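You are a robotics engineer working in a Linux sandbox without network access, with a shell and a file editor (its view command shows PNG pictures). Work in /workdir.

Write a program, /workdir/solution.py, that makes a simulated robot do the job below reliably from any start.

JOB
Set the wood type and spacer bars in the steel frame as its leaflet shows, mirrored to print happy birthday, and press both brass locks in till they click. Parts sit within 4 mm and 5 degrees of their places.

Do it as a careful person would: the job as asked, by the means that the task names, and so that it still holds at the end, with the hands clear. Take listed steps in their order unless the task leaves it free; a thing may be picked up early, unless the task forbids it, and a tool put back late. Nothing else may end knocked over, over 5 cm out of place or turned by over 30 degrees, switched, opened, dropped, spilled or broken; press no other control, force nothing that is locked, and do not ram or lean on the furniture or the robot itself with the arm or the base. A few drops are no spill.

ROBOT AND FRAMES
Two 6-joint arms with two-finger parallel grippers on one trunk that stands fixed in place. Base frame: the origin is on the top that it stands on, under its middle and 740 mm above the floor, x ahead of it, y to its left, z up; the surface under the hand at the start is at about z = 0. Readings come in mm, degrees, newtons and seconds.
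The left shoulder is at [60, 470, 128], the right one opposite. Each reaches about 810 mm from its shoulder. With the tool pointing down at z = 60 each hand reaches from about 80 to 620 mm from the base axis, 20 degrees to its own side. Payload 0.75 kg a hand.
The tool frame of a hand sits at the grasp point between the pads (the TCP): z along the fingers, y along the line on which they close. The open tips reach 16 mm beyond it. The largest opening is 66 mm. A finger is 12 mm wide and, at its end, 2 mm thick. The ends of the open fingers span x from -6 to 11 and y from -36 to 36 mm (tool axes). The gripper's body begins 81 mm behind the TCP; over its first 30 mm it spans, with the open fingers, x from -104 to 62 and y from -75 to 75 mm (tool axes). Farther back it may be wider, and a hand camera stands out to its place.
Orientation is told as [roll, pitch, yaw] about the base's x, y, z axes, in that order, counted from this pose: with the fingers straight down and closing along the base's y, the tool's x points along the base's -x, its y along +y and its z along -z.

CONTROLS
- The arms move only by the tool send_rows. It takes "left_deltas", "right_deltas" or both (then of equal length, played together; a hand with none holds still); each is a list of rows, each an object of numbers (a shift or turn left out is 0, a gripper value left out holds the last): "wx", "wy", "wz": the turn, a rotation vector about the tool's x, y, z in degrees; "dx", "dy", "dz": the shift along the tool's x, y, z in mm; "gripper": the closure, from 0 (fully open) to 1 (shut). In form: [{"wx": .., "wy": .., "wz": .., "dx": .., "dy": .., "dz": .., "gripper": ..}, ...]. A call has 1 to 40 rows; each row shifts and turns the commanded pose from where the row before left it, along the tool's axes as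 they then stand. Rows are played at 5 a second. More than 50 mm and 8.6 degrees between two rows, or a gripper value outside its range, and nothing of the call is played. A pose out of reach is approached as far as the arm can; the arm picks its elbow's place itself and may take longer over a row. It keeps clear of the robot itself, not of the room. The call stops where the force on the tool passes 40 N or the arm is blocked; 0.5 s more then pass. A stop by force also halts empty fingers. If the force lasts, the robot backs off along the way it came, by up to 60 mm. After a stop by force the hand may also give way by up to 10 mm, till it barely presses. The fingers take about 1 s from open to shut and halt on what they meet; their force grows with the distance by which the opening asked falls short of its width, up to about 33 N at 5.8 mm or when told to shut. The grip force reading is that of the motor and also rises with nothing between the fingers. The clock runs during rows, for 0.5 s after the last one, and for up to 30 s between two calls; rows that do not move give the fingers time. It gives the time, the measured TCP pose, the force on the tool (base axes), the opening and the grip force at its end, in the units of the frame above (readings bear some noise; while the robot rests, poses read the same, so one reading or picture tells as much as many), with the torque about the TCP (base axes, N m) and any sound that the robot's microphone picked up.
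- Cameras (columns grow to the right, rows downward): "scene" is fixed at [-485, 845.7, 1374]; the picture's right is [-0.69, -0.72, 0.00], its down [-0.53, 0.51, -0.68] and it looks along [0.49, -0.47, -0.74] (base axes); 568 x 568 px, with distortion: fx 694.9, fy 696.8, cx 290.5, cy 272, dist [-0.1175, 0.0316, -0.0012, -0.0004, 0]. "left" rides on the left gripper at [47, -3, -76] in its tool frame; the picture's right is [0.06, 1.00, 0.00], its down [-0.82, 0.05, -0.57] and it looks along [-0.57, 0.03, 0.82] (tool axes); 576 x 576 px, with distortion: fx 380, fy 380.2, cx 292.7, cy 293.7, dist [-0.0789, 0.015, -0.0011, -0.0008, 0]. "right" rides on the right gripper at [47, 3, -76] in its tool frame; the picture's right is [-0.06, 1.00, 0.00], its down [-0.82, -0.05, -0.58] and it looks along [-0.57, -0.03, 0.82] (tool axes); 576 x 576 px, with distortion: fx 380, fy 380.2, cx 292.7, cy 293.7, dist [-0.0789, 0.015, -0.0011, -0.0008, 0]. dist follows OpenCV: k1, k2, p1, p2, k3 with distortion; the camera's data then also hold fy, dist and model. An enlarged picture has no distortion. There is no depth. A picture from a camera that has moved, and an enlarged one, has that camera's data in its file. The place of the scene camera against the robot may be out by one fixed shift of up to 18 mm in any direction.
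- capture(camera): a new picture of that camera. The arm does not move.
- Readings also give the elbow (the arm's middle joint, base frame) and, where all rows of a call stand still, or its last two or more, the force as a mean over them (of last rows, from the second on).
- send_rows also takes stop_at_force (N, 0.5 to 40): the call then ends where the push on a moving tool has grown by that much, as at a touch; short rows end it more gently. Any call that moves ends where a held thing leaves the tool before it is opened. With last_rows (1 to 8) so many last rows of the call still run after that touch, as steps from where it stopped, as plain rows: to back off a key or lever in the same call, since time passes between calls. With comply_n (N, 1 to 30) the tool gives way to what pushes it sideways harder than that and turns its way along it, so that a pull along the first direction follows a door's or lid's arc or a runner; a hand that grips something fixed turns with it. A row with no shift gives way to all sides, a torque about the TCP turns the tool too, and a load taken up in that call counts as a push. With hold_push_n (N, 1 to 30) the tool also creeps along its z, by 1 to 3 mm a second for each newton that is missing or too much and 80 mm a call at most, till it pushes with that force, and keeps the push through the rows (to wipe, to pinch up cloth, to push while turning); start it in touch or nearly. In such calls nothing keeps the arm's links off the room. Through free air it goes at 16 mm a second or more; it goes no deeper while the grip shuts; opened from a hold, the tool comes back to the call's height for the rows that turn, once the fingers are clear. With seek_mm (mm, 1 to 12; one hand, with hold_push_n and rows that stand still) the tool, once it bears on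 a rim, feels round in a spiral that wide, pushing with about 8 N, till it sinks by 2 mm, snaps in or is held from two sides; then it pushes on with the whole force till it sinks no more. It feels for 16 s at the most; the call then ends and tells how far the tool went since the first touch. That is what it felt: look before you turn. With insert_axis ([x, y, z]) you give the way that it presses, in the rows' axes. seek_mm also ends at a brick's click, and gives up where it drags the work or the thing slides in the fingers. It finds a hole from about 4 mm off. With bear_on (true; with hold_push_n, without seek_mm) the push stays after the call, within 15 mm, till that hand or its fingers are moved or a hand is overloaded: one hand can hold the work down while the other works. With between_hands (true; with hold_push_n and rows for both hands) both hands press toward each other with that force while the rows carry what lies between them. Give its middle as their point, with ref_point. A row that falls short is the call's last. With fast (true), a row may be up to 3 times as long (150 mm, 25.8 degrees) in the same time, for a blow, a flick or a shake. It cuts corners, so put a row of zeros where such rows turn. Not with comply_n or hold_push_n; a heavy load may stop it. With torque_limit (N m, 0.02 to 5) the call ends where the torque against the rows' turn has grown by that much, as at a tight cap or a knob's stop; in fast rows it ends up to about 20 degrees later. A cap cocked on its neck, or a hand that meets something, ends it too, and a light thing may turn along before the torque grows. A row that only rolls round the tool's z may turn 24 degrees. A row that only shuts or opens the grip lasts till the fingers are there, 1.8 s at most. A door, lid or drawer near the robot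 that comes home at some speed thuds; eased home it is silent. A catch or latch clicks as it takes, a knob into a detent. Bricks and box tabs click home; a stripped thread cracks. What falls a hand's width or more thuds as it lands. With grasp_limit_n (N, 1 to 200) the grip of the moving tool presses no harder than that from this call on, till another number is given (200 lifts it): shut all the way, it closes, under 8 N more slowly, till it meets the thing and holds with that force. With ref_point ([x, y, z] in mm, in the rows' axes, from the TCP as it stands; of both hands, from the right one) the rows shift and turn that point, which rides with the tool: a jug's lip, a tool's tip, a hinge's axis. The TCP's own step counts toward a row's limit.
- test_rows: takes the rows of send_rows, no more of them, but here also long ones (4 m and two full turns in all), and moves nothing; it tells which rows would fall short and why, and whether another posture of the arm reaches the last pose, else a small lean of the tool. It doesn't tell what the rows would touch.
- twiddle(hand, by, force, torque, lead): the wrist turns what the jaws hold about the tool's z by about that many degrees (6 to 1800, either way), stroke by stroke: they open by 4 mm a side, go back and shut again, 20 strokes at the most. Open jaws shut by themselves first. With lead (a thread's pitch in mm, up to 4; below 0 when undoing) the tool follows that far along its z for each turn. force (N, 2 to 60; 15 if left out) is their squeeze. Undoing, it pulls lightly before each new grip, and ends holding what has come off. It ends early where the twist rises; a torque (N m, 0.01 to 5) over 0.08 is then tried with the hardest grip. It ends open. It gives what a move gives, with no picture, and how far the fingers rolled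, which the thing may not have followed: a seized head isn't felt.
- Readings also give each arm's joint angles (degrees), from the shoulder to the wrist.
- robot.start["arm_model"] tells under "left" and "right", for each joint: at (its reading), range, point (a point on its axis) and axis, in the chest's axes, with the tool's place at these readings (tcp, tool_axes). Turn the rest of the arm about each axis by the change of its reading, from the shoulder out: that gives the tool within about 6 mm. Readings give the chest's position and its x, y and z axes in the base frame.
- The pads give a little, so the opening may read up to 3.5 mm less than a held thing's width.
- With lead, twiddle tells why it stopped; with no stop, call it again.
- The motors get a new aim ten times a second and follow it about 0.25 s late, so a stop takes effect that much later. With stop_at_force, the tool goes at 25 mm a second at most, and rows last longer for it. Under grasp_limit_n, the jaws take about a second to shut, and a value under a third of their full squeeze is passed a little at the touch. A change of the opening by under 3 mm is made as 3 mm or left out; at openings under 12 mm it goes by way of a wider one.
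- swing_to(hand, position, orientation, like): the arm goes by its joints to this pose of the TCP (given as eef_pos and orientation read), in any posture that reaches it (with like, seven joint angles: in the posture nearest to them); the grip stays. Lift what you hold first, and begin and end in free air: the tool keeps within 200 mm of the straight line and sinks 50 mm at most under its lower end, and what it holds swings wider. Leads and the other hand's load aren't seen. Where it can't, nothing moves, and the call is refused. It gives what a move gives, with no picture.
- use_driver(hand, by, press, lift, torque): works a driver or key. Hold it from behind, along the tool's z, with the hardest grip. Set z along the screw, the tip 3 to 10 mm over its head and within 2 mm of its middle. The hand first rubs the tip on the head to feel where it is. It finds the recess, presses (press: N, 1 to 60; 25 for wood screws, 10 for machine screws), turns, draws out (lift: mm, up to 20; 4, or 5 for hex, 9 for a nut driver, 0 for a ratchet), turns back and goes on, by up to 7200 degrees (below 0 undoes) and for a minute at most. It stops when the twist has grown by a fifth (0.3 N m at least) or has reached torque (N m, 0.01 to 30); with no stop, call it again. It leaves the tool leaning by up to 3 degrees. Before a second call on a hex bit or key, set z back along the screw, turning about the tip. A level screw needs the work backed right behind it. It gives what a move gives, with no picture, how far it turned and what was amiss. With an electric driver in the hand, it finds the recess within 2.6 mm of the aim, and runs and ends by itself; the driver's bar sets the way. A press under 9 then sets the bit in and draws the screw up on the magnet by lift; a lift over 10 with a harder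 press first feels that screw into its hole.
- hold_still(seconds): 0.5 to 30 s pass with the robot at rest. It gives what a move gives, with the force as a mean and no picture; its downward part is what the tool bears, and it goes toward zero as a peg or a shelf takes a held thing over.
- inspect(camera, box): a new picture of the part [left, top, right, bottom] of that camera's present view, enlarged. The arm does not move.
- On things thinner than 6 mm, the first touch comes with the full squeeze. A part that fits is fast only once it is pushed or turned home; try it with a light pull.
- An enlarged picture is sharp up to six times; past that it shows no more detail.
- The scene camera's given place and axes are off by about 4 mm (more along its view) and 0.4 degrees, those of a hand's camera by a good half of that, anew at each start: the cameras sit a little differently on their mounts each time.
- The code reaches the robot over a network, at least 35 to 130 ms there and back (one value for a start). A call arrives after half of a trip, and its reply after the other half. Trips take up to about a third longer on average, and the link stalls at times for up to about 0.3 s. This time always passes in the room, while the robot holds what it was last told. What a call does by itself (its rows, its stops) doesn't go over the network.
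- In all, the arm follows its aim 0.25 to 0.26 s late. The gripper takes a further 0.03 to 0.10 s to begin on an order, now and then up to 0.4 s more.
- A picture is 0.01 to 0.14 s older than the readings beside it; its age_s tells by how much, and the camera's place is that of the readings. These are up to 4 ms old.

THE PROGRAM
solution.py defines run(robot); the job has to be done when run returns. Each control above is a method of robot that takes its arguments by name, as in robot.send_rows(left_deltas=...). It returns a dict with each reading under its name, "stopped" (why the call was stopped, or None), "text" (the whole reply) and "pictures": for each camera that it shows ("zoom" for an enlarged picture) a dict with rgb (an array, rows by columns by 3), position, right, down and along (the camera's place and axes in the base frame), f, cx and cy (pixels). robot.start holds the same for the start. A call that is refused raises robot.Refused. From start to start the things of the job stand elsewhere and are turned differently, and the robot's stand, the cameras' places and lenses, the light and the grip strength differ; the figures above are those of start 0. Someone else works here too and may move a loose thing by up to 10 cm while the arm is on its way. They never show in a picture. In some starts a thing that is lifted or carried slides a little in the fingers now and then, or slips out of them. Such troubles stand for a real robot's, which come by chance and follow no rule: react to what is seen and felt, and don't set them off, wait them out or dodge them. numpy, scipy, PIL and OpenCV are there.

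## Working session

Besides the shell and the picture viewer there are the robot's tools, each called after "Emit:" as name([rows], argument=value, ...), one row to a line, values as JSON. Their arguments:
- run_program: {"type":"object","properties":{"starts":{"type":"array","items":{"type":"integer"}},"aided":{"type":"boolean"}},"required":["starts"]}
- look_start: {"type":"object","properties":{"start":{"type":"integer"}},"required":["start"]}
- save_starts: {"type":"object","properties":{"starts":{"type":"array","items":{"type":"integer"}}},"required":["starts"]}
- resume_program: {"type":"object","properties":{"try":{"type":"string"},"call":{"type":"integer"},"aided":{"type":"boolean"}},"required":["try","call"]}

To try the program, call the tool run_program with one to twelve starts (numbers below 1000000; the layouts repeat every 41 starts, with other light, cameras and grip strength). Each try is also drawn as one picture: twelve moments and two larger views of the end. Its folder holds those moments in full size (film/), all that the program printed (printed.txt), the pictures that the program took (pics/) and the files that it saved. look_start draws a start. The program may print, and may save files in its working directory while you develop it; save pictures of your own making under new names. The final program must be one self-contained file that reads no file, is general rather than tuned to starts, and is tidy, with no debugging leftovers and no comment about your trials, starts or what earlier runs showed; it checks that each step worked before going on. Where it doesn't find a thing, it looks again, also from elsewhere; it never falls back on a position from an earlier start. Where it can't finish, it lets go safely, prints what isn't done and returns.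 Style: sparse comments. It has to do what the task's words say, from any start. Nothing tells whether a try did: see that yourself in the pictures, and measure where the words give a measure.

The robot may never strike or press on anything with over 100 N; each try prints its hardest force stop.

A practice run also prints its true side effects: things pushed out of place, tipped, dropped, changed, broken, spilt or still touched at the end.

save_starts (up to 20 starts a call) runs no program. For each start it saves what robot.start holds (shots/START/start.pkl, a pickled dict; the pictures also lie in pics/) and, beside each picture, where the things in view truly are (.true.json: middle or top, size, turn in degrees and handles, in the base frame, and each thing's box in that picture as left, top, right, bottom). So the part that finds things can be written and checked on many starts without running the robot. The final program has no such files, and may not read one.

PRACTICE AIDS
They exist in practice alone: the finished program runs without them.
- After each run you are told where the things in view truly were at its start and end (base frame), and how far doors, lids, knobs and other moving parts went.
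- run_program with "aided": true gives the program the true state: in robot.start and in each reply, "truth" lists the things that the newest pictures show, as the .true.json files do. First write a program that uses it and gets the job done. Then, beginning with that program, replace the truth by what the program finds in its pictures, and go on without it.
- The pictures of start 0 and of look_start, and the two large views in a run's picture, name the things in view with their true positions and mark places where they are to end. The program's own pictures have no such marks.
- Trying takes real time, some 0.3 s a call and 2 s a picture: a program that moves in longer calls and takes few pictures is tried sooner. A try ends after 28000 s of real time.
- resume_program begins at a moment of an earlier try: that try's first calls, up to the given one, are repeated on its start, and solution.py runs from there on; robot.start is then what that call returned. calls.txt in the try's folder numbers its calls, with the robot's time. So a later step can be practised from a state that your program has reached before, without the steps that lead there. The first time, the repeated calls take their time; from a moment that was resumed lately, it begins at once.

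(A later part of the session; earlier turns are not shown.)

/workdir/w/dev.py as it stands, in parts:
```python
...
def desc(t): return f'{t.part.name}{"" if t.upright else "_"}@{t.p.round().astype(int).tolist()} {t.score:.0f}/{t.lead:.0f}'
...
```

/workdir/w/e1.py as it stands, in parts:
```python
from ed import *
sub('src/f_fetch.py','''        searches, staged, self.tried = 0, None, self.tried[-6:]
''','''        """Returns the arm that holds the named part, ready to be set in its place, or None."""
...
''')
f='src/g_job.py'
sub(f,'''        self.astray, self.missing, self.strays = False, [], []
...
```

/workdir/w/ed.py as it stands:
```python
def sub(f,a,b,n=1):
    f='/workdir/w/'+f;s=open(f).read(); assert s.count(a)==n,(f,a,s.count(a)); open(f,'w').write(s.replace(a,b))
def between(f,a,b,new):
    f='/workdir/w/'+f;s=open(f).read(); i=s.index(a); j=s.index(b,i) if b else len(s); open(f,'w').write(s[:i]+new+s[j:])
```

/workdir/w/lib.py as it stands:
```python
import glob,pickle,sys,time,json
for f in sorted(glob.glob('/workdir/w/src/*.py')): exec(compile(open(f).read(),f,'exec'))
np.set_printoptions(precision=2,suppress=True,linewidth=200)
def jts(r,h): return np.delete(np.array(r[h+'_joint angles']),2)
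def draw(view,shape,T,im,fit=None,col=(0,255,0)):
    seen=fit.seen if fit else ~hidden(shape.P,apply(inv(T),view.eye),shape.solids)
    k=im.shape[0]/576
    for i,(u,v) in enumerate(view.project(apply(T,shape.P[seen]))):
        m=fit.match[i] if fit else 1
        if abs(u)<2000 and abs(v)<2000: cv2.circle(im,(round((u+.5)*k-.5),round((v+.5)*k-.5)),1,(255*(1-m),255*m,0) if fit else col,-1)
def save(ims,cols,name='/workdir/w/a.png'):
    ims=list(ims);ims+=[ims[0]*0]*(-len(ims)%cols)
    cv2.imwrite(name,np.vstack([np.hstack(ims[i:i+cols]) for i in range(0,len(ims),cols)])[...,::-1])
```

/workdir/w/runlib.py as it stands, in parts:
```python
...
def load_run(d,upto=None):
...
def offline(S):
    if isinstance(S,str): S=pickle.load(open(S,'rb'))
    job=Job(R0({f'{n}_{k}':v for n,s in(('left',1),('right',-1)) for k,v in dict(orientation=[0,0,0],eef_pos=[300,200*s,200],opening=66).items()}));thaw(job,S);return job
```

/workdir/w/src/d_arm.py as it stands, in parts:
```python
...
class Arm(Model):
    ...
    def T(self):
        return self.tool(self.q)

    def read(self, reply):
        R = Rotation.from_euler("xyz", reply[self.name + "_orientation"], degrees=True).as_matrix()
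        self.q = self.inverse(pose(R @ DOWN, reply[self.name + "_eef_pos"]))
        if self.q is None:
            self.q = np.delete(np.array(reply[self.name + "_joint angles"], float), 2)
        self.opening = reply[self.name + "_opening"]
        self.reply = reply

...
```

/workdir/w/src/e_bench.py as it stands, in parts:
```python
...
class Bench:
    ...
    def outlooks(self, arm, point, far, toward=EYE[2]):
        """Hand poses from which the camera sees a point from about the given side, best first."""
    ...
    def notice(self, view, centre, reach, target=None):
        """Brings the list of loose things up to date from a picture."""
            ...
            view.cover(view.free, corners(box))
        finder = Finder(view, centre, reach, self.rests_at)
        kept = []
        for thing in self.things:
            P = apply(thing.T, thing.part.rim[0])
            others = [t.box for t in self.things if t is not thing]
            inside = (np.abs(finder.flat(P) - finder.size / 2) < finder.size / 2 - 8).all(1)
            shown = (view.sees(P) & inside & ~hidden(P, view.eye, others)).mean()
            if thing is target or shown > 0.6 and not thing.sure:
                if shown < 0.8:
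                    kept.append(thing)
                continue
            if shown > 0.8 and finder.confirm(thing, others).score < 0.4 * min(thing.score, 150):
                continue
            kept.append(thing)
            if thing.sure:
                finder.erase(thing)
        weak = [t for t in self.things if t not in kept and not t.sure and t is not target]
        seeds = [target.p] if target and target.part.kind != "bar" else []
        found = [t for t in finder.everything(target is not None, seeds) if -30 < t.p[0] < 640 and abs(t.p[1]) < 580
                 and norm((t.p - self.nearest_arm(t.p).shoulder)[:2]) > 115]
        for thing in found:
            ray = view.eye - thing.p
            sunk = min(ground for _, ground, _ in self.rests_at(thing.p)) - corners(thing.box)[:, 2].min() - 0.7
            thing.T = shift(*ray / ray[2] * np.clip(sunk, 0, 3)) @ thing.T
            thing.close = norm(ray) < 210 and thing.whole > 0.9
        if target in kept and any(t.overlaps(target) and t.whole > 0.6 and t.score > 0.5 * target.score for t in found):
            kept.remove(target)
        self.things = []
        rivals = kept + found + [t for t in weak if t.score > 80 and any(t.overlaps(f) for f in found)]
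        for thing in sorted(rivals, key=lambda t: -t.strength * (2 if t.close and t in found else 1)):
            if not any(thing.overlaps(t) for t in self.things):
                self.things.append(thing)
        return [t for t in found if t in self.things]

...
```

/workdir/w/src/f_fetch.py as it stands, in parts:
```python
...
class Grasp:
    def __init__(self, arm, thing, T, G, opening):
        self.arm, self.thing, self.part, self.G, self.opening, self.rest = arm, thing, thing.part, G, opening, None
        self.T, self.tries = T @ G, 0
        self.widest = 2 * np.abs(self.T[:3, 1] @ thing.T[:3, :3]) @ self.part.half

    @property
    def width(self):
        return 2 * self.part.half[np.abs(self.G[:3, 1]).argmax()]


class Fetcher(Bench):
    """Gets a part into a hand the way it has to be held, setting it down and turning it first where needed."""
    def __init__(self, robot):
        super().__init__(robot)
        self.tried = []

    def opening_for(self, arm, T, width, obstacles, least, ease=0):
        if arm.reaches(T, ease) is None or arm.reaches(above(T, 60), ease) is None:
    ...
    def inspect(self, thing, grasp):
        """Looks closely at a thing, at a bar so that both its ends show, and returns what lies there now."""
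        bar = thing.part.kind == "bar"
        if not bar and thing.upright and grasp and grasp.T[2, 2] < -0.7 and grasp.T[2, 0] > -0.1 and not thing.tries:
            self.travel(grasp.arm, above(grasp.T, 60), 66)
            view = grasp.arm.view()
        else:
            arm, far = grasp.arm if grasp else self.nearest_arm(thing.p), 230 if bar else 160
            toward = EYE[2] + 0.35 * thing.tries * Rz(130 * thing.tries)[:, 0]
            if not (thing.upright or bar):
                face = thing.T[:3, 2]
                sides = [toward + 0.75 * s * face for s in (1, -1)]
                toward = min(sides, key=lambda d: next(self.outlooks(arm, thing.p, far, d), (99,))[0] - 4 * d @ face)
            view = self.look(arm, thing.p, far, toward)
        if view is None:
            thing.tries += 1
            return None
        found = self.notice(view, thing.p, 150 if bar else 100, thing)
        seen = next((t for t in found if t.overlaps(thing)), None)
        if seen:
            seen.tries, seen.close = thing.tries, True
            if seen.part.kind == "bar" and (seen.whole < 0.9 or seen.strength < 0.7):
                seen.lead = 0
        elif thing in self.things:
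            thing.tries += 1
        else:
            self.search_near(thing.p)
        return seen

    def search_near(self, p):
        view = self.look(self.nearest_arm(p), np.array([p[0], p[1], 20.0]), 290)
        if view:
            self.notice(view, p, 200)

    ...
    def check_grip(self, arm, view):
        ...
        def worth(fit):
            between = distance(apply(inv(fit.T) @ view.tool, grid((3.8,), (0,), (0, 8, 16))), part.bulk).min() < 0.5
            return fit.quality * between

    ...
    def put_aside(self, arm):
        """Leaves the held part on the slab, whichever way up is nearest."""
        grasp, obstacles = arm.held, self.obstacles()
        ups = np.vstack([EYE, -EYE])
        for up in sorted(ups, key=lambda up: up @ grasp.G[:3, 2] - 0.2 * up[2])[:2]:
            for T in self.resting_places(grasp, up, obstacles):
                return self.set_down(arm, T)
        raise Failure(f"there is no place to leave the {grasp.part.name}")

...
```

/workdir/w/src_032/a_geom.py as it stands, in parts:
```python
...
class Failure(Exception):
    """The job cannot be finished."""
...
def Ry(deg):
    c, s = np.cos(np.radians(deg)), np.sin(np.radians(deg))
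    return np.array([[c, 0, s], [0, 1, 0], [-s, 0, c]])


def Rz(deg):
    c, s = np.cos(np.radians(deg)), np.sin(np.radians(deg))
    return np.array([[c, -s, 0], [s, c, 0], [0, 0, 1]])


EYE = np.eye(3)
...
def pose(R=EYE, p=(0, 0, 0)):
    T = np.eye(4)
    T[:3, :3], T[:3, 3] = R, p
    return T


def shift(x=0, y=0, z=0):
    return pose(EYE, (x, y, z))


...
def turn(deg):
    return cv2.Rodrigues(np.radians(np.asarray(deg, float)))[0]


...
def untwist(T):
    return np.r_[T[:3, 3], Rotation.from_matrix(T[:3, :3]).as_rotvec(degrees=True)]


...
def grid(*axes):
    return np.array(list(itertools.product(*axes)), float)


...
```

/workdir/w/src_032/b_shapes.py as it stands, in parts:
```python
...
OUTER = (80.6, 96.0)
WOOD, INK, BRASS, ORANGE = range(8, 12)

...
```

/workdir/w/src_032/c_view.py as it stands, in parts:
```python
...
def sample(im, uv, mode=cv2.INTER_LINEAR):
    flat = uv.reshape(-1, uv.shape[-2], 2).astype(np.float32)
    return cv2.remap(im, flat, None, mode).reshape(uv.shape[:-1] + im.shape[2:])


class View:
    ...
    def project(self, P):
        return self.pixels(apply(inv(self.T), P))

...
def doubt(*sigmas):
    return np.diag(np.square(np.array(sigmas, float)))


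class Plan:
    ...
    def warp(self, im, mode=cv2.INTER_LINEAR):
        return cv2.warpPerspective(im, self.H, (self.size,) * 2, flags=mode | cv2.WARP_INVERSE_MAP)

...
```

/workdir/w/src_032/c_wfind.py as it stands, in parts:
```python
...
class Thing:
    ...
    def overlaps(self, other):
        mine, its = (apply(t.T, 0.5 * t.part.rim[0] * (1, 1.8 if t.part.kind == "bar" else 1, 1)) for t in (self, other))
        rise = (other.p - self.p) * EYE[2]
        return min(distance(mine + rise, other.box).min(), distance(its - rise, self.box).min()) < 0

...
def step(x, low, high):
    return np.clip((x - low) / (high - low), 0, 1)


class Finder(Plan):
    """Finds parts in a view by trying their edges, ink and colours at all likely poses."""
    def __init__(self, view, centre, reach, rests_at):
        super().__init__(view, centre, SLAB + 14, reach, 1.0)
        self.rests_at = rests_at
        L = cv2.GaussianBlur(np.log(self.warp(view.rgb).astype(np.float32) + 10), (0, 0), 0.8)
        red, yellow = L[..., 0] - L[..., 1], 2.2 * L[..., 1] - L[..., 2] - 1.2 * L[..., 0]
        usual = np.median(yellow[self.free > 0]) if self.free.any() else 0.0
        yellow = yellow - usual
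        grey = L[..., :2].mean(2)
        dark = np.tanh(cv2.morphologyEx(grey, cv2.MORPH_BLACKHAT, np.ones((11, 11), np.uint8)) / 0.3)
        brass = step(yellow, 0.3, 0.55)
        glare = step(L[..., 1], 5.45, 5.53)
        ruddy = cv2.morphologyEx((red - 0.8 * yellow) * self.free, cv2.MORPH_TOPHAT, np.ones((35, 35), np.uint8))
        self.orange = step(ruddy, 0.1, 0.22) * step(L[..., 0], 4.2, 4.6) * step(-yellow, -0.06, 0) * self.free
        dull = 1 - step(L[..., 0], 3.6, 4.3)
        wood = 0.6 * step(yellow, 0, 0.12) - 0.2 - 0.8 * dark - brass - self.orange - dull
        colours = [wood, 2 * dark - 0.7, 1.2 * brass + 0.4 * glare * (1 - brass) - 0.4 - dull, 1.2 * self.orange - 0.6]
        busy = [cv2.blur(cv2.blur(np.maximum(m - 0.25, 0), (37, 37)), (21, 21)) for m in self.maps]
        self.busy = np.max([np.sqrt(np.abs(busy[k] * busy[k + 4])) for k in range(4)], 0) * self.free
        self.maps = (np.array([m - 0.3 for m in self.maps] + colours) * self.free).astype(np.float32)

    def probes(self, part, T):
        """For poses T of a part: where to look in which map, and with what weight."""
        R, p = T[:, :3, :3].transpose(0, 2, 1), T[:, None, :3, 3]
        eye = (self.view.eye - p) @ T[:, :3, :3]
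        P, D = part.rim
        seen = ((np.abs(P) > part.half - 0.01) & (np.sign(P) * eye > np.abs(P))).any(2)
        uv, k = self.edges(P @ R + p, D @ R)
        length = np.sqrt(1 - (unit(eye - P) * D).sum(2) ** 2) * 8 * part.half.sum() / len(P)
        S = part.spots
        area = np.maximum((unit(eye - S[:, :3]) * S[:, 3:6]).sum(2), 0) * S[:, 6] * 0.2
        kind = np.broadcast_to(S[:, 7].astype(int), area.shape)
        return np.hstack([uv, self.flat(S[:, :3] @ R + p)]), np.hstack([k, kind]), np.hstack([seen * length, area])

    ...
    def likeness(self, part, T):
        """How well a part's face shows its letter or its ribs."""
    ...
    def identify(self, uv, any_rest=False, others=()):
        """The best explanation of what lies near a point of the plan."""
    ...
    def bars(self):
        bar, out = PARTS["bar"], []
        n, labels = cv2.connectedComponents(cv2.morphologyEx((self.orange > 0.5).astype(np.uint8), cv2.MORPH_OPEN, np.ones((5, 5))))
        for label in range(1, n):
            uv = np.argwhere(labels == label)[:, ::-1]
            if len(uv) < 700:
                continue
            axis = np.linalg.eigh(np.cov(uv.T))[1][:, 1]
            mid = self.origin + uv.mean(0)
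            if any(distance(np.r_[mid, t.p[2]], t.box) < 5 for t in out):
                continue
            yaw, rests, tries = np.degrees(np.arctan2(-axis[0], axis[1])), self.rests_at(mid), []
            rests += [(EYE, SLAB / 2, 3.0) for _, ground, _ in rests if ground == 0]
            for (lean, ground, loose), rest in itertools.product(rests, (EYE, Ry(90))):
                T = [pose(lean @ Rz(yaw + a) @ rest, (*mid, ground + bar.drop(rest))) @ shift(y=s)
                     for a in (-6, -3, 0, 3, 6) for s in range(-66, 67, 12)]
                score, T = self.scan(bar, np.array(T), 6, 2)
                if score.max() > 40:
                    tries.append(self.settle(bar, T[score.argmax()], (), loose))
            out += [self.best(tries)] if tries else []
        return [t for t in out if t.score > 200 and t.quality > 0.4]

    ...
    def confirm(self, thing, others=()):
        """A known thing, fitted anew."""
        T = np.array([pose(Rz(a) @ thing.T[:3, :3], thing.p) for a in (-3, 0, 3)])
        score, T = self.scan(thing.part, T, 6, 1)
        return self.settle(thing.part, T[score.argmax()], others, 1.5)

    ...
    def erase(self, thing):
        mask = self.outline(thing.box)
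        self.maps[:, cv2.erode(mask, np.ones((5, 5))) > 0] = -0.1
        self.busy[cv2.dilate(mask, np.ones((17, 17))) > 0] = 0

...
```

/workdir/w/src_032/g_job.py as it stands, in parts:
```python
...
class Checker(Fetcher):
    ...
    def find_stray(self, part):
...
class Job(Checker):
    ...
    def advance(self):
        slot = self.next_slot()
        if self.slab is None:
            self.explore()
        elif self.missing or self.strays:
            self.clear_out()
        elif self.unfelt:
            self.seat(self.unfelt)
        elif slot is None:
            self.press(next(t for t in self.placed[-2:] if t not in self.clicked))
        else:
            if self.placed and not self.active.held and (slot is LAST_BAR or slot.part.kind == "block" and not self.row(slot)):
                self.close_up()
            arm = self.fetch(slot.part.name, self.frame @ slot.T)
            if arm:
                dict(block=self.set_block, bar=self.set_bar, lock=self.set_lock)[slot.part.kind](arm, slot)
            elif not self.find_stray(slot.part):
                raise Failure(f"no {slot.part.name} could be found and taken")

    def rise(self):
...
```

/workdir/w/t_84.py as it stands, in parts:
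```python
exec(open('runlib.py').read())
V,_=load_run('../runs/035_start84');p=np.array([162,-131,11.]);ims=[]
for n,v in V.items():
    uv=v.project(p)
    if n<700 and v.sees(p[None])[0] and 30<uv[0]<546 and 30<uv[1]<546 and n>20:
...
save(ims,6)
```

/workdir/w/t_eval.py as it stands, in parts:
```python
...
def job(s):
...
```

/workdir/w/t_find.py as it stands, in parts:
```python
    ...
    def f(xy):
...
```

View /workdir/w/a.png

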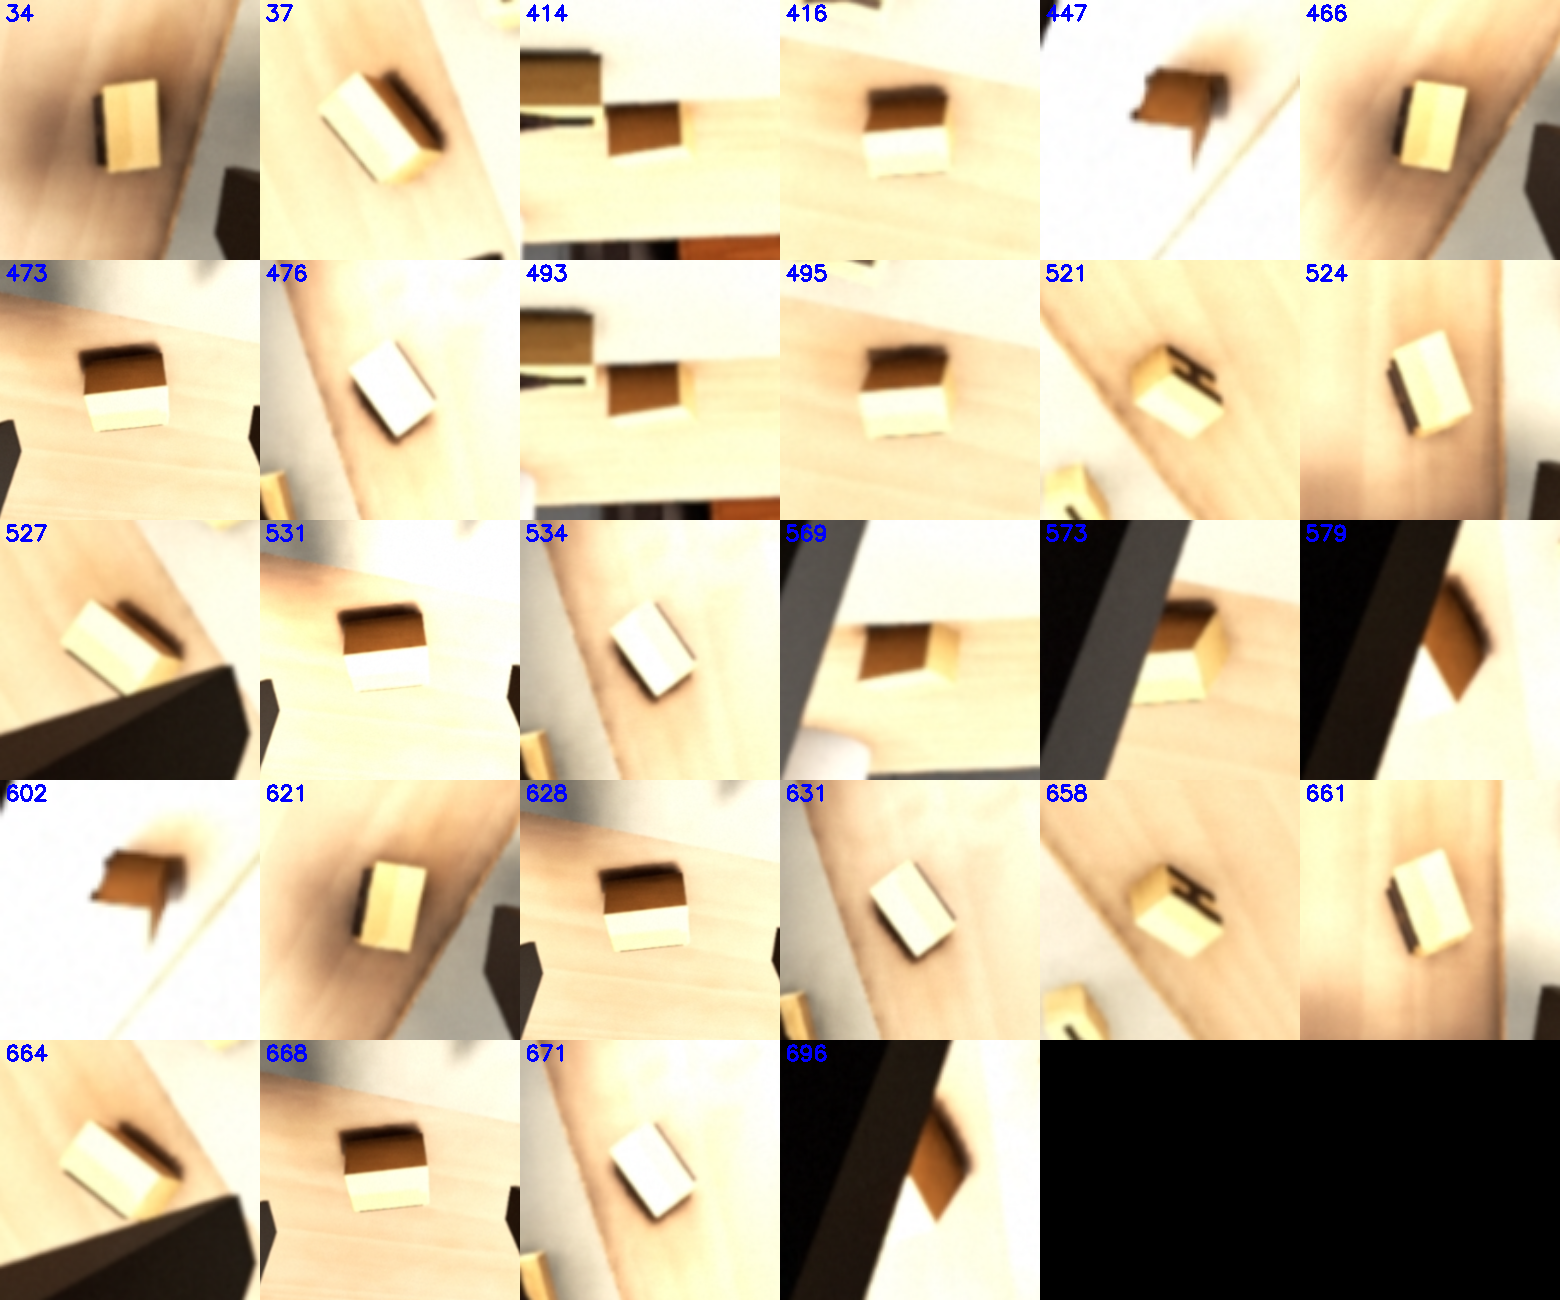

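```bash
cd /workdir/w; cat > t_insp.py <<'E'
exec(open('runlib.py').read())
import re
from multiprocessing import Pool
def events(d):
    for l in open(d+'/log.txt'):
        m=re.search(r'\[(\d+)\] inspect (\w+)@(\[.*?\]) (-?\d+)/(-?\d+) -> (.*)',l)
        if m: yield int(m[1]),m[2],np.array(eval(m[3]),float),m[6].split(' whole')[0].strip()
def one(d):
    V,_=load_run(d);out=[];last=0;k=0
    for n,name,p,res in events(d):
        ns=[i for i in V if last<i<=n];last=n;k+=1
        ns=ns[-2:] if res=='None' else ns[-1:]
        ns=[i for i in ns if norm(V[i].eye-p)<250][-1:]
        plain=not name.endswith('_') and name!='bar' and res.startswith(name+'@')
        if not ns or k>60 or (plain or name=='lock_' and res.startswith('lock_')) and k%5: continue
        v=copy.copy(V[ns[0]]);v.free=v.free.copy();job=offline(v.state)
        t=min(job.things,key=lambda t:norm(t.p-p),default=None)
        if t is None or norm(t.p-p)>3: continue
        before=list(job.things)
        found=job.notice(v,t.p,150 if t.part.kind=='bar' else 100,t)
        s=next((f for f in found if f.overlaps(t)),None)
        out.append(dict(d=d[8:],n=ns[0],target=desc(t),logged=res,seen=s and desc(s),T=s and s.T,score=s and s.score,name=s and s.part.name,
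            extra=[desc(f) for f in found if not any(f.overlaps(b) for b in before)]))
    return out
if __name__=='__main__':
    R=sum(Pool(2).map(one,sorted(glob.glob('../runs/028_*')+glob.glob('../runs/03[25]_*')),1),[])
    pickle.dump(R,open(sys.argv[1],'wb'));print(len(R))
E
time python3 t_insp.py insp_old.pkl; cat t_eval.py t_rep.py
```

```text
Still running in the background as job /tmp/bash_jobs.1000/fbcc8e3ccc1f (pid 11028).
```

```bash
cd /workdir/w; cp -r src src_035; cat > /tmp/e.py <<'E'
exec(open('/workdir/w/ed.py').read())
sub('src/b_shapes.py','WOOD, INK, BRASS, ORANGE = range(8, 12)','WOOD, INK, BRASS, ORANGE, SHADED_WOOD = range(8, 13)')
sub('src/c_wfind.py','''        glare = step(L[..., 1], 5.45, 5.53)
''','''        glare, bright = step(L[..., 1], 5.45, 5.53), step(L[..., 0], 5.5, 5.56)
''')
sub('src/c_wfind.py','''step(-yellow, -0.06, 0) * self.free
        dull = 1 - step(L[..., 0], 3.6, 4.3)
        wood = 0.6 * step(yellow, 0, 0.12) - 0.2 - 0.8 * dark - brass - self.orange - dull
        colours = [wood, 2 * dark - 0.7, 1.2 * brass + 0.4 * glare * (1 - brass) - 0.4 - dull, 1.2 * self.orange - 0.6]
''','''step(0.1 * bright - yellow, -0.06, 0) * self.free
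        dull = 1 - step(L[..., 0], 3.6, 4.3)
        wood = 0.6 * np.maximum(step(yellow, 0, 0.12), 0.4 * glare) - 0.2 - 0.8 * dark - dull
        colours = [wood - brass - self.orange, 2 * dark - 0.7, 1.2 * brass + 0.4 * glare * (1 - brass) - 0.4 - dull,
                   1.2 * self.orange - 0.6, wood + 0.3 * (self.orange - brass)]
''')
sub('src/c_wfind.py','''        kind = np.broadcast_to(S[:, 7].astype(int), area.shape)
''','''        kind = np.where((S[:, 7] == WOOD) & ((S[:, 3:6] @ R)[..., 2] < 0.6), SHADED_WOOD, S[:, 7].astype(int))
''')
sub('src/c_wfind.py','''            for (lean, ground, loose), rest in itertools.product(rests, (EYE, Ry(90))):
''','''            for (lean, ground, loose), rest in itertools.product(rests, (EYE, Ry(90))):
                incline = abs(lean[2] @ Rz(yaw)[:, 1])
                lean = turn(untwist(pose(lean))[3:] * 0.085 / max(incline, 0.085))
''')
sub('src/f_fetch.py','''grid((3.8,), (0,), (0, 8, 16))), part.bulk).min() < 0.5''','''grid((-1.5, 8.6), (0,), (0, 8, 16))), part.bulk).min() < 1''')
sub('src/f_fetch.py','''        for up in sorted(ups, key=lambda up: up @ grasp.G[:3, 2] - 0.2 * up[2])[:2]:''',
'''        for up in sorted(ups, key=lambda up: up @ grasp.G[:3, 2] - 0.2 * up[2] + (np.abs(up) @ grasp.part.half > 20))[:3]:''')
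sub('src/f_fetch.py','''        self.tried = []

''','''        self.tried, self.missed = [], []

''')
sub('src/f_fetch.py','''        bar = thing.part.kind == "bar"
        if not bar and thing.upright and grasp and grasp.T[2, 2] < -0.7 and grasp.T[2, 0] > -0.1 and not thing.tries:
''','''        bar, attempt = thing.part.kind == "bar", thing.tries + sum(norm(p - thing.p) < 30 for p in self.missed)
        if not bar and thing.upright and grasp and grasp.T[2, 2] < -0.7 and grasp.T[2, 0] > -0.1 and not attempt:
''')
sub('src/f_fetch.py','''            toward = EYE[2] + 0.35 * thing.tries * Rz(130 * thing.tries)[:, 0]
''','''            toward = EYE[2] + 0.35 * min(attempt, 2) * Rz(130 * attempt)[:, 0]
''')
sub('src/f_fetch.py','''                toward = min(sides, key=lambda d: next(self.outlooks(arm, thing.p, far, d), (99,))[0] - 4 * d @ face)
''','''                toward = sorted(sides, key=lambda d: next(self.outlooks(arm, thing.p, far, d), (99,))[0] - 4 * d @ face)[attempt % 2]
''')
sub('src/f_fetch.py','''        else:
            self.search_near(thing.p)
''','''        else:
            self.missed.append(thing.p)
            self.search_near(thing.p)
''')
sub('src/g_job.py','''            elif not self.find_stray(slot.part):
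                raise Failure(f"no {slot.part.name} could be found and taken")
''','''                return
            self.things = [t for t in self.things if t.part is not slot.part]
            if not self.find_stray(slot.part):
                raise Failure(f"no {slot.part.name} could be found and taken")
''')
E
python3 /tmp/e.py
```

```text
(no output)
```

```bash
cd /workdir/w; cat /tmp/bash_jobs.1000/fbcc8e3ccc1f/std*; python3 t_84.py
```

```text
real	11m18.342s
user	20m0.261s
sys	0m10.476s
433
from t_find import *
from multiprocessing import Pool
def job(s):
    F,V=load(s);out=[];t0=time.time()
    for i,v in enumerate(V):
        if v.tag!='survey':continue
        mask(v,F);f=Finder(v,v.eye[:2],260,rests(F))
        for t in f.everything(): out.append((i,t.part.name,t.T,t.score,t.lead,t.whole,t.quality,angle(v.eye-t.p,EYE[2])))
    truth={}
    for v in V:
        for t in v.truth:
            if 'block' in t['name']: truth[tuple(t['centre'])]=t
    return s,out,list(truth.values()),time.time()-t0
if __name__=='__main__':
    R=Pool(2).map(job,STARTS);pickle.dump(R,open('ev.pkl','wb'))
from lib import *
E=[]
for s,out,truth,dt in pickle.load(open('ev.pkl','rb')):
    used=set();line=''
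    for t in truth:
        c=np.array(t['centre']);near=[k for k,o in enumerate(out) if norm(o[2][:2,3]-c[:2])<14];used|=set(near)
        name='flower' if 'flower' in t['name'] else t['name'][7].upper()
        if not near: line+=f' MISS {name}{c}';continue
        o=max((out[k] for k in near),key=lambda o:o[3]);up=o[2][2,2]>.75
        yaw=np.degrees(np.arctan2(o[2][1,0],o[2][0,0]));dy=(yaw-t['yaw']-90+180)%360-180
        if PARTS[name].twofold: dy=(dy+90)%180-90
        if t['tilt']>45:
            line+=f' lying {name}:{o[1]}{"UP!" if up else ""} {o[3]:.0f}/{o[4]:.0f}'
        elif o[1]!=name or not up or abs(dy)>10 or o[3]<110: line+=f' BAD {name}{c} t{t["tilt"]}:{o[1]} {up} dy{dy:.0f} {o[3]:.0f}/{o[4]:.0f}'
        else: E.append(np.r_[o[2][:3,3]+(0,0,1.5)-c,dy,angle(o[2][:3,2],EYE[2])-t['tilt']])
    rest=sorted((o for k,o in enumerate(out) if k not in used),key=lambda o:-o[3]);keep=[]
    for o in rest:
        if all(norm(o[2][:2,3]-k[2][:2,3])>20 for k in keep): keep.append(o)
    print(s,len(truth),'%.0fs'%dt,line,'\n    ',' '.join(f'{o[1][:3]}{"" if o[2][2,2]>.75 else "_"}:{o[3]:.0f}q{o[6]*10:.0f}' for o in keep if o[3]>55))
E=np.array(E);print(E.mean(0),E.std(0),np.abs(E).max(0))
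34 dist 313 busy 0.133 ('T_@[162, -130, 10] 101/5', np.float64(0.52)) H_@[162, -130, 12] 103/14 wood 0.39
37 dist 343 busy 0.119 ('R_@[160, -131, 12] 0/0', np.float64(0.32)) flower_@[163, -132, 14] 0/0 wood 0.04
414 dist 358 busy 0.108 ('D_@[155, -129, 11] -32/-13', np.float64(0.4)) H_@[158, -129, 12] -4/-2 wood 0.04
416 dist 379 busy 0.133 ('flower_@[165, -131, 14] -7/-3', np.float64(0.36)) I_@[153, -131, 6] 15/6 wood 0.03
447 dist 617 busy 0.083 ('D_@[161, -125, 11] 40/16', np.float64(0.54)) H_@[161, -125, 11] 39/5 wood 0.04
466 dist 314 busy 0.128 ('P_@[162, -130, 11] 104/1', np.float64(0.54)) H_@[162, -129, 12] 101/4 wood 0.35
473 dist 158 busy 0.128 ('B_@[160, -131, 11] -5/-2', np.float64(0.36)) H_@[160, -131, 11] 8/3 wood 0.09
476 dist 301 busy 0.108 ('B_@[159, -131, 10] 34/14', np.float64(0.56)) H_@[159, -131, 10] 29/2 wood 0.04
493 dist 360 busy 0.113 ('H_@[154, -132, 10] -37/-15', np.float64(0.38)) I@[154, -130, 9] -20/-8 wood 0.04
495 dist 380 busy 0.129 ('flower_@[165, -131, 14] 6/2', np.float64(0.37)) I_@[153, -129, 6] 9/3 wood 0.04
521 dist 407 busy 0.123 ('R_@[159, -131, 11] 54/21', np.float64(0.51)) H_@[160, -131, 11] 41/16 wood 0.06
524 dist 317 busy 0.097 ('I_@[165, -129, 6] 40/14', np.float64(0.39)) I_@[165, -129, 6] 40/10 wood 0.18
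527 dist 342 busy 0.082 ('D_@[160, -130, 11] 65/21', np.float64(0.46)) H_@[161, -130, 11] 65/15 wood 0.13
531 dist 157 busy 0.122 ('P_@[160, -130, 11] -40/-16', np.float64(0.37)) flower_@[165, -127, 14] -35/-14 wood -0.24
534 dist 300 busy 0.110 ('P_@[159, -131, 9] 31/12', np.float64(0.55)) flower_@[159, -131, 13] 32/1 wood 0.04
569 dist 385 busy 0.093 ('A_@[158, -130, 11] 15/6', np.float64(0.43)) H_@[155, -129, 11] 22/9 wood -0.01
573 dist 346 busy 0.086 ('D_@[160, -131, 11] 34/14', np.float64(0.39)) H_@[160, -131, 11] 32/4 wood 0.09
579 dist 340 busy 0.088 ('I_@[163, -126, 6] 21/8', np.float64(0.32)) I_@[163, -126, 6] 21/8 wood -0.12
602 dist 616 busy 0.082 ('R_@[161, -125, 11] 45/18', np.float64(0.52)) H_@[161, -125, 11] 45/6 wood 0.04
621 dist 315 busy 0.126 ('B_@[162, -130, 12] 107/1', np.float64(0.51)) H_@[162, -130, 12] 104/4 wood 0.40
628 dist 159 busy 0.128 ('B_@[160, -131, 11] -1/-0', np.float64(0.37)) H_@[160, -131, 11] 11/4 wood 0.08
631 dist 298 busy 0.109 ('flower_@[162, -130, 14] 49/12', np.float64(0.6)) flower_@[162, -130, 14] 49/2 wood 0.06
658 dist 406 busy 0.124 ('R_@[159, -131, 11] 65/26', np.float64(0.5)) H_@[160, -130, 11] 62/14 wood 0.26
661 dist 317 busy 0.098 ('I_@[165, -128, 6] 39/15', np.float64(0.4)) I_@[165, -128, 6] 39/10 wood 0.16
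664 dist 343 busy 0.104 ('R_@[160, -131, 13] 61/25', np.float64(0.44)) H_@[160, -131, 12] 65/19 wood 0.08
668 dist 159 busy 0.129 ('B_@[160, -131, 11] 10/4', np.float64(0.37)) H_@[160, -131, 11] 24/10 wood 0.17
671 dist 298 busy 0.109 ('B_@[162, -130, 11] 28/7', np.float64(0.49)) flower_@[162, -130, 14] 35/2 wood 0.04
696 dist 343 busy 0.081 ('A_@[166, -125, 12] 12/5', np.float64(0.35)) H_@[161, -130, 11] -26/-10 wood -0.13
```

```bash
cd /workdir/w; cat > t_84b.py <<'E'
exec(open('runlib.py').read())
V,_=load_run('../runs/035_start84');p=np.array([162,-131,11.]);ims=[]
for n in (473,531,476,521):
    v=V[n];job=offline(v.state)
    f=Finder(v,p,100,job.rests_at);t=f.identify(np.array([100,100]),True);part=t.part
    uv,k,w=f.probes(part,t.T[None])
    fit=v.fit(part,t.T,doubt(.1,.1,.1,.1,.1,.1),(1.2,))
    print(n,desc(t),{int(c):(round(float(sample(f.maps[c], uv[:, k[0] == c])[0] @ w[0, k[0] == c])),round(w[0,k[0]==c].sum())) for c in set(k[0]) if c>=WOOD},'edges',fit.score,len(fit.match),'like',f.likeness(part,t.T))
    im=cv2.resize(v.rgb,None,fx=3,fy=3,interpolation=cv2.INTER_CUBIC);draw(v,part,t.T,im,fit);kk=int(3*35*v.f/norm(v.eye-p))
    ims.append(cv2.resize(cv2.getRectSubPix(im,(2*kk,2*kk),tuple(map(float,3*v.project(p)))),(400,400)))
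    for c in (WOOD,SHADED_WOOD): ims.append(cv2.cvtColor(cv2.resize(np.clip(128+200*f.maps[c][65:135,65:135],0,255).astype(np.uint8),(400,400),interpolation=0),cv2.COLOR_GRAY2RGB))
    ims.append(cv2.resize(f.warp(v.rgb)[65:135,65:135],(400,400),interpolation=0))
save(ims,4)
E
python3 t_84b.py
```

```text
473 B_@[160, -131, 11] -5/-2 {8: (10, 101), 9: (18, 34), 12: (-15, 49)} edges 12.305067533151272 166 like -34.90046504155396
531 P_@[160, -130, 11] -40/-16 {8: (-18, 101), 9: (15, 25), 12: (-12, 55)} edges 12.118321984331015 141 like -37.662224844773185
476 B_@[159, -131, 10] 34/14 {8: (5, 136), 9: (0, 0), 12: (0, 0)} edges 34.90959565864277 117 like 0
521 R_@[159, -131, 11] 54/21 {8: (20, 97), 9: (15, 19), 12: (-7, 81)} edges 43.65336484607965 168 like -24.01283570820152
```

View /workdir/w/a.png

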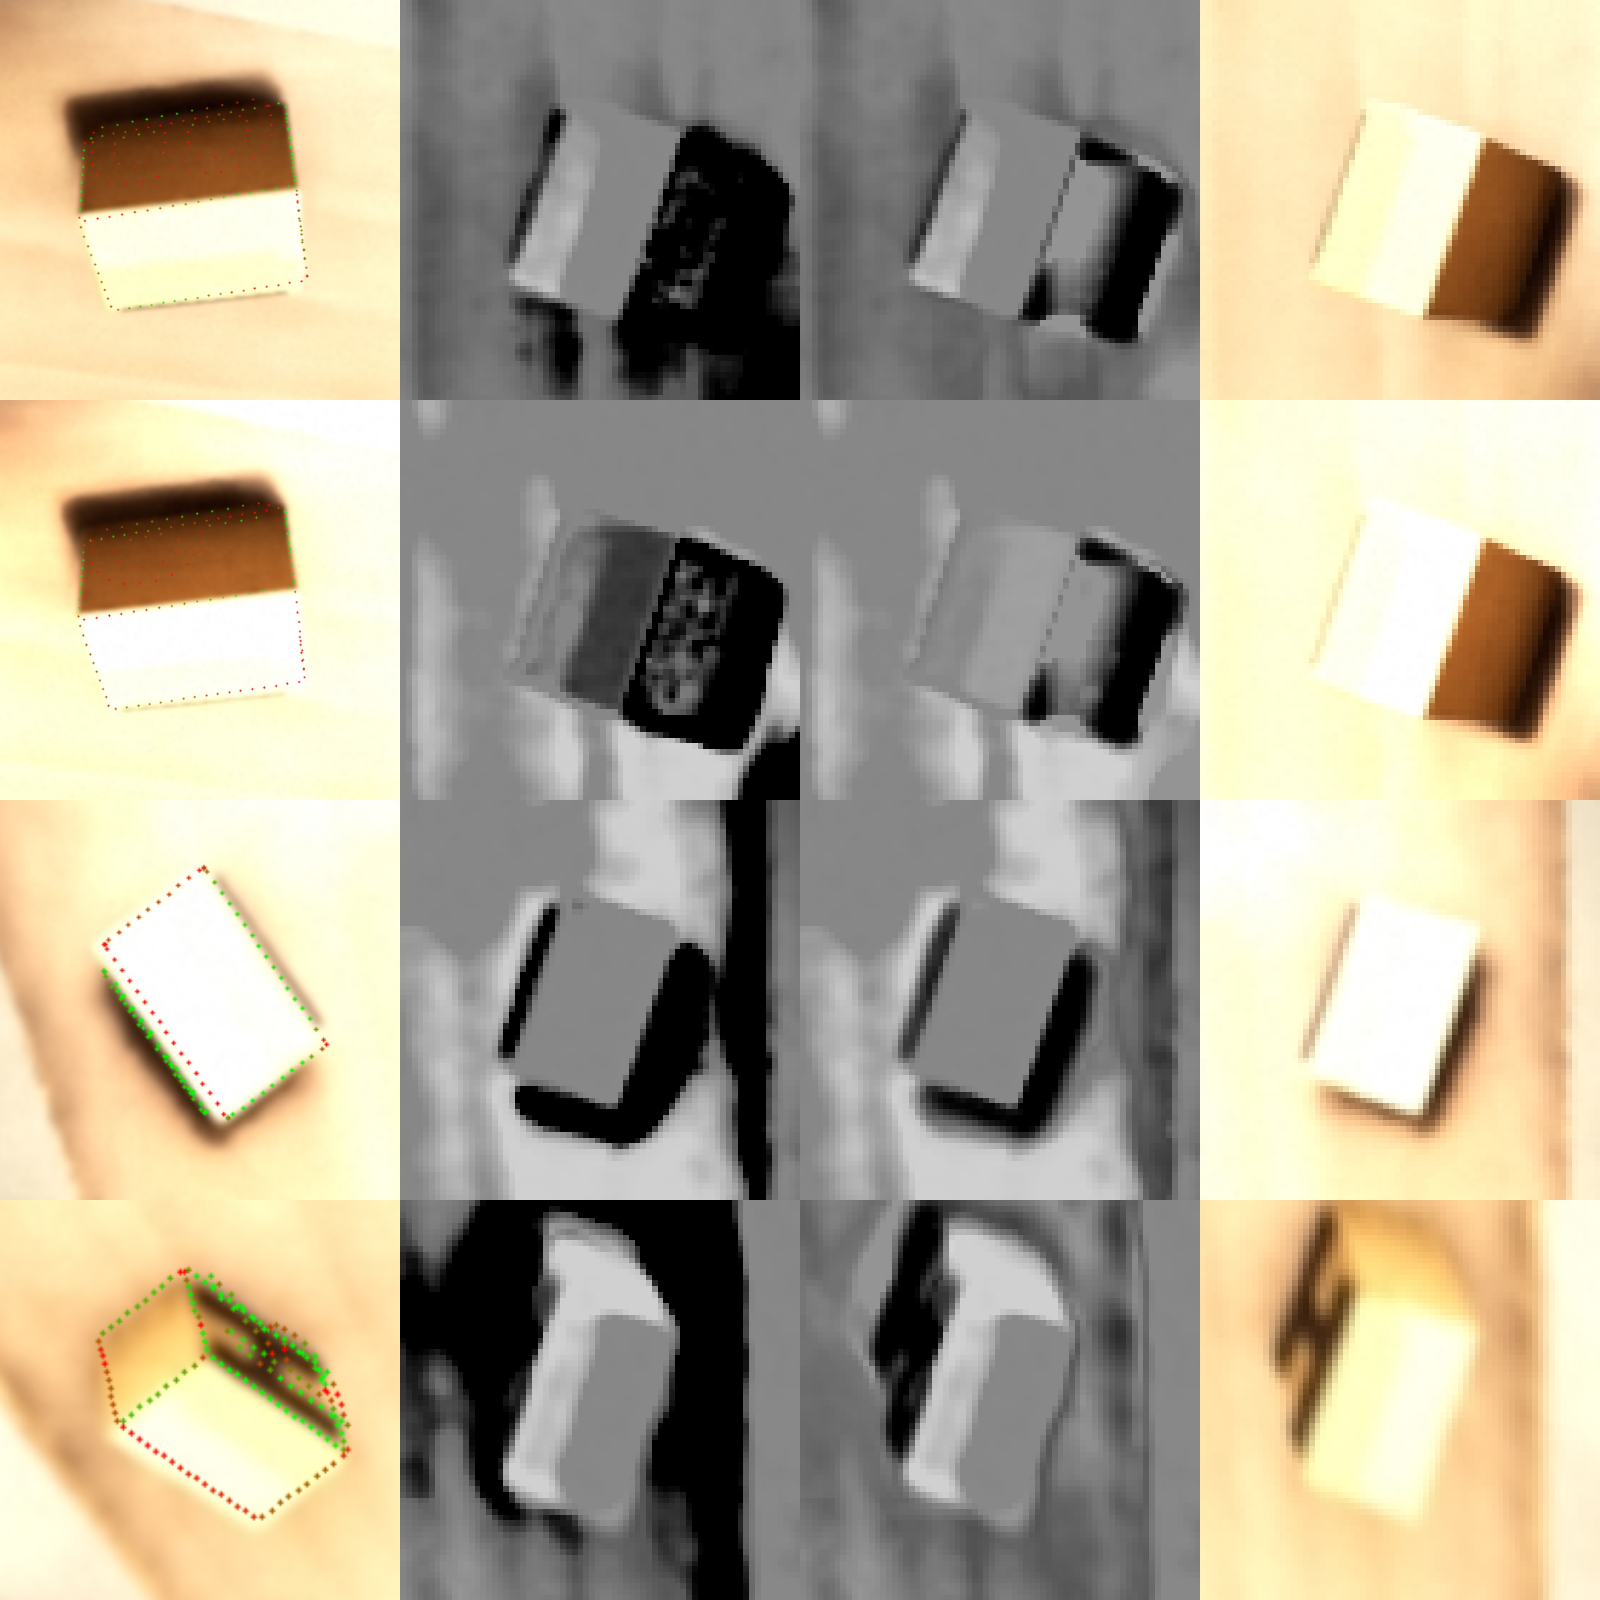

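```bash
cd /workdir/w; cat > t_84c.py <<'E'
exec(open('runlib.py').read())
V,_=load_run('../runs/035_start84');p=np.array([162,-131,11.])
job=offline('../runs/035_start84/state0.pkl');t=Finder(V[34],p,100,job.rests_at).identify(np.array([100,100]),False);print(desc(t))
rng=np.random.default_rng(0)
for n in (37,414,416,466,473,476,493,495,521,524,527,531,534,628,631,658,661,664,668,671):
    v=V[n];f=Finder(v,p,100,job.rests_at)
    print(n,'%.0f'%f.confirm(t).score,'off:',[round(f.confirm(Thing(t.part,shift(*d*Rz(a)[:2,0])@t.T)).score) for d in (18,30,55) for a in (90,180,270)])
E
python3 t_84c.py
```

```text
H_@[162, -130, 12] 103/14
37 -3 off: [-73, -120, -70, -112, -63, -117, -96, -127, -43]
414 -67 off: [-127, -91, -118, -147, -114, -160, -162, -129, -190]
416 -52 off: [-115, -132, -119, -143, -147, -153, -148, -184, -159]
466 116 off: [-22, -118, -88, -105, -176, -150, -27, -56, -97]
473 -19 off: [-99, -151, -69, -160, -145, -124, -164, -188, -128]
476 9 off: [5, -21, 2, -46, -2, -17, -34, -80, -64]
493 -52 off: [-117, -76, -115, -131, -125, -148, -149, -129, -200]
495 -39 off: [-109, -130, -116, -162, -144, -145, -158, -200, -157]
521 24 off: [-40, -89, -37, -50, -84, -92, -73, -64, -79]
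524 7 off: [-66, -68, -47, -69, -69, -97, -27, -58, -101]
527 64 off: [-25, -54, 24, -99, -52, 7, -82, -44, 0]
531 -45 off: [-83, -134, -112, -117, -149, -126, -118, -177, -124]
534 10 off: [2, 14, -23, -62, 13, -57, -38, -71, -68]
628 -20 off: [-103, -161, -68, -192, -148, -125, -162, -188, -134]
631 64 off: [-28, -62, -49, -100, -71, -85, -99, -80, -92]
658 47 off: [-14, -55, -20, -34, -85, -68, -99, -88, -102]
661 5 off: [-70, -50, -55, -73, -64, -88, -25, -53, -99]
664 71 off: [-29, -41, 23, -84, -49, -7, -63, -51, -1]
668 10 off: [-90, -157, -67, -199, -134, -133, -174, -212, -131]
671 14 off: [6, 14, -14, -41, 12, -58, -30, -81, -64]
```

```bash
cd /workdir/w; cat > /tmp/e.py <<'E'
exec(open('/workdir/w/ed.py').read())
between('src/e_bench.py','''            if thing is target or shown > 0.6 and not thing.sure:''','''        seeds = [target.p]''','''            if shown > 0.8:
                fresh = thing.sure and thing is not target
                if not thing.likely or finder.confirm(thing, others).score < (0.4 * min(thing.score, 150) if fresh else -45):
                    continue
            kept.append(thing)
            if thing.sure and thing is not target:
                finder.erase(thing)
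''')
between('src/e_bench.py','''        if target in kept and any(''','''            if not any(thing.overlaps(t) for t in self.things):''','''        if target in kept:
            found = [t for t in found if not t.overlaps(target) or t.whole > 0.6 and t.score > 0.5 * target.score]
            kept = [t for t in kept if t is not target or not any(f.overlaps(target) for f in found)]
        self.things = []
        for thing in sorted(kept + found, key=lambda t: -t.strength * (2 if t.close and t in found else 1)):
''')
sub('src/c_wfind.py','''    @property
    def sure(self):''','''    @property
    def likely(self):
        return self.strength > 0.64

    @property
    def sure(self):''')
sub('src/f_fetch.py','''        elif thing in self.things:
            thing.tries += 1
''','''        elif thing in self.things:
            thing.tries += 1
            seen = thing if thing.likely and thing.tries > 1 else None
''')
E
python3 /tmp/e.py; sed -n '/def notice/,/def survey_views/p' src/e_bench.py
```

```text
    def notice(self, view, centre, reach, target=None):
        """Brings the list of loose things up to date from a picture."""
        for box in [*ROBOT, *self.leaflet(), *moved(self.frame, [span(-82, 82, -98, 98, 0, RIM)]), *self.set_parts()]:
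            view.cover(view.free, corners(box))
        finder = Finder(view, centre, reach, self.rests_at)
        kept = []
        for thing in self.things:
            P = apply(thing.T, thing.part.rim[0])
            others = [t.box for t in self.things if t is not thing]
            inside = (np.abs(finder.flat(P) - finder.size / 2) < finder.size / 2 - 8).all(1)
            shown = (view.sees(P) & inside & ~hidden(P, view.eye, others)).mean()
            if shown > 0.8:
                fresh = thing.sure and thing is not target
                if not thing.likely or finder.confirm(thing, others).score < (0.4 * min(thing.score, 150) if fresh else -45):
                    continue
            kept.append(thing)
            if thing.sure and thing is not target:
                finder.erase(thing)
        seeds = [target.p] if target and target.part.kind != "bar" else []
        found = [t for t in finder.everything(target is not None, seeds) if -30 < t.p[0] < 640 and abs(t.p[1]) < 580
                 and norm((t.p - self.nearest_arm(t.p).shoulder)[:2]) > 115]
        for thing in found:
            ray = view.eye - thing.p
            sunk = min(ground for _, ground, _ in self.rests_at(thing.p)) - corners(thing.box)[:, 2].min() - 0.7
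            thing.T = shift(*ray / ray[2] * np.clip(sunk, 0, 3)) @ thing.T
            thing.close = norm(ray) < 210 and thing.whole > 0.9
        if target in kept:
            found = [t for t in found if not t.overlaps(target) or t.whole > 0.6 and t.score > 0.5 * target.score]
            kept = [t for t in kept if t is not target or not any(f.overlaps(target) for f in found)]
        self.things = []
        for thing in sorted(kept + found, key=lambda t: -t.strength * (2 if t.close and t in found else 1)):
            if not any(thing.overlaps(t) for t in self.things):
                self.things.append(thing)
        return [t for t in found if t in self.things]

    def survey_views(self, arm, attempt=0):
```

```bash
cd /workdir/w; python3 - <<'E'
exec(open('/workdir/w/ed.py').read())
sub('src/e_bench.py','''            found = [t for t in found if not t.overlaps(target) or t.whole > 0.6 and t.score > 0.5 * target.score]
''','''            least = 0.5 * target.score / max(target.strength, 1)
            found = [t for t in found if not t.overlaps(target) or t.whole > 0.6 and t.score > least]
''')
sub('src/e_bench.py','''                fresh = thing.sure and thing is not target
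                if not thing.likely or finder.confirm(thing, others).score < (0.4 * min(thing.score, 150) if fresh else -45):
                    continue
            kept.append(thing)
            if thing.sure and thing is not target:
                finder.erase(thing)
''','''                if not thing.likely or finder.confirm(thing, others).score < (0.4 * min(thing.score, 150) if settled else -45):
                    continue
            kept.append(thing)
            if settled:
                finder.erase(thing)
''')
sub('src/e_bench.py','''            if shown > 0.8:
                if not thing.likely or finder.confirm(thing, others).score < (0.4 * min(thing.score, 150) if settled else -45):
                    continue
''','''            settled = thing.sure and thing is not target
            least = 0.4 * min(thing.score, 150) if settled else -45
            if shown > 0.8 and (not thing.likely or finder.confirm(thing, others).score < least):
                continue
''')
E
(time python3 t_insp.py insp_new.pkl) > /tmp/insp.out 2>&1; cat /tmp/insp.out
```

```text
Still running in the background as job /tmp/bash_jobs.1000/d400dfece173 (pid 11168).
```

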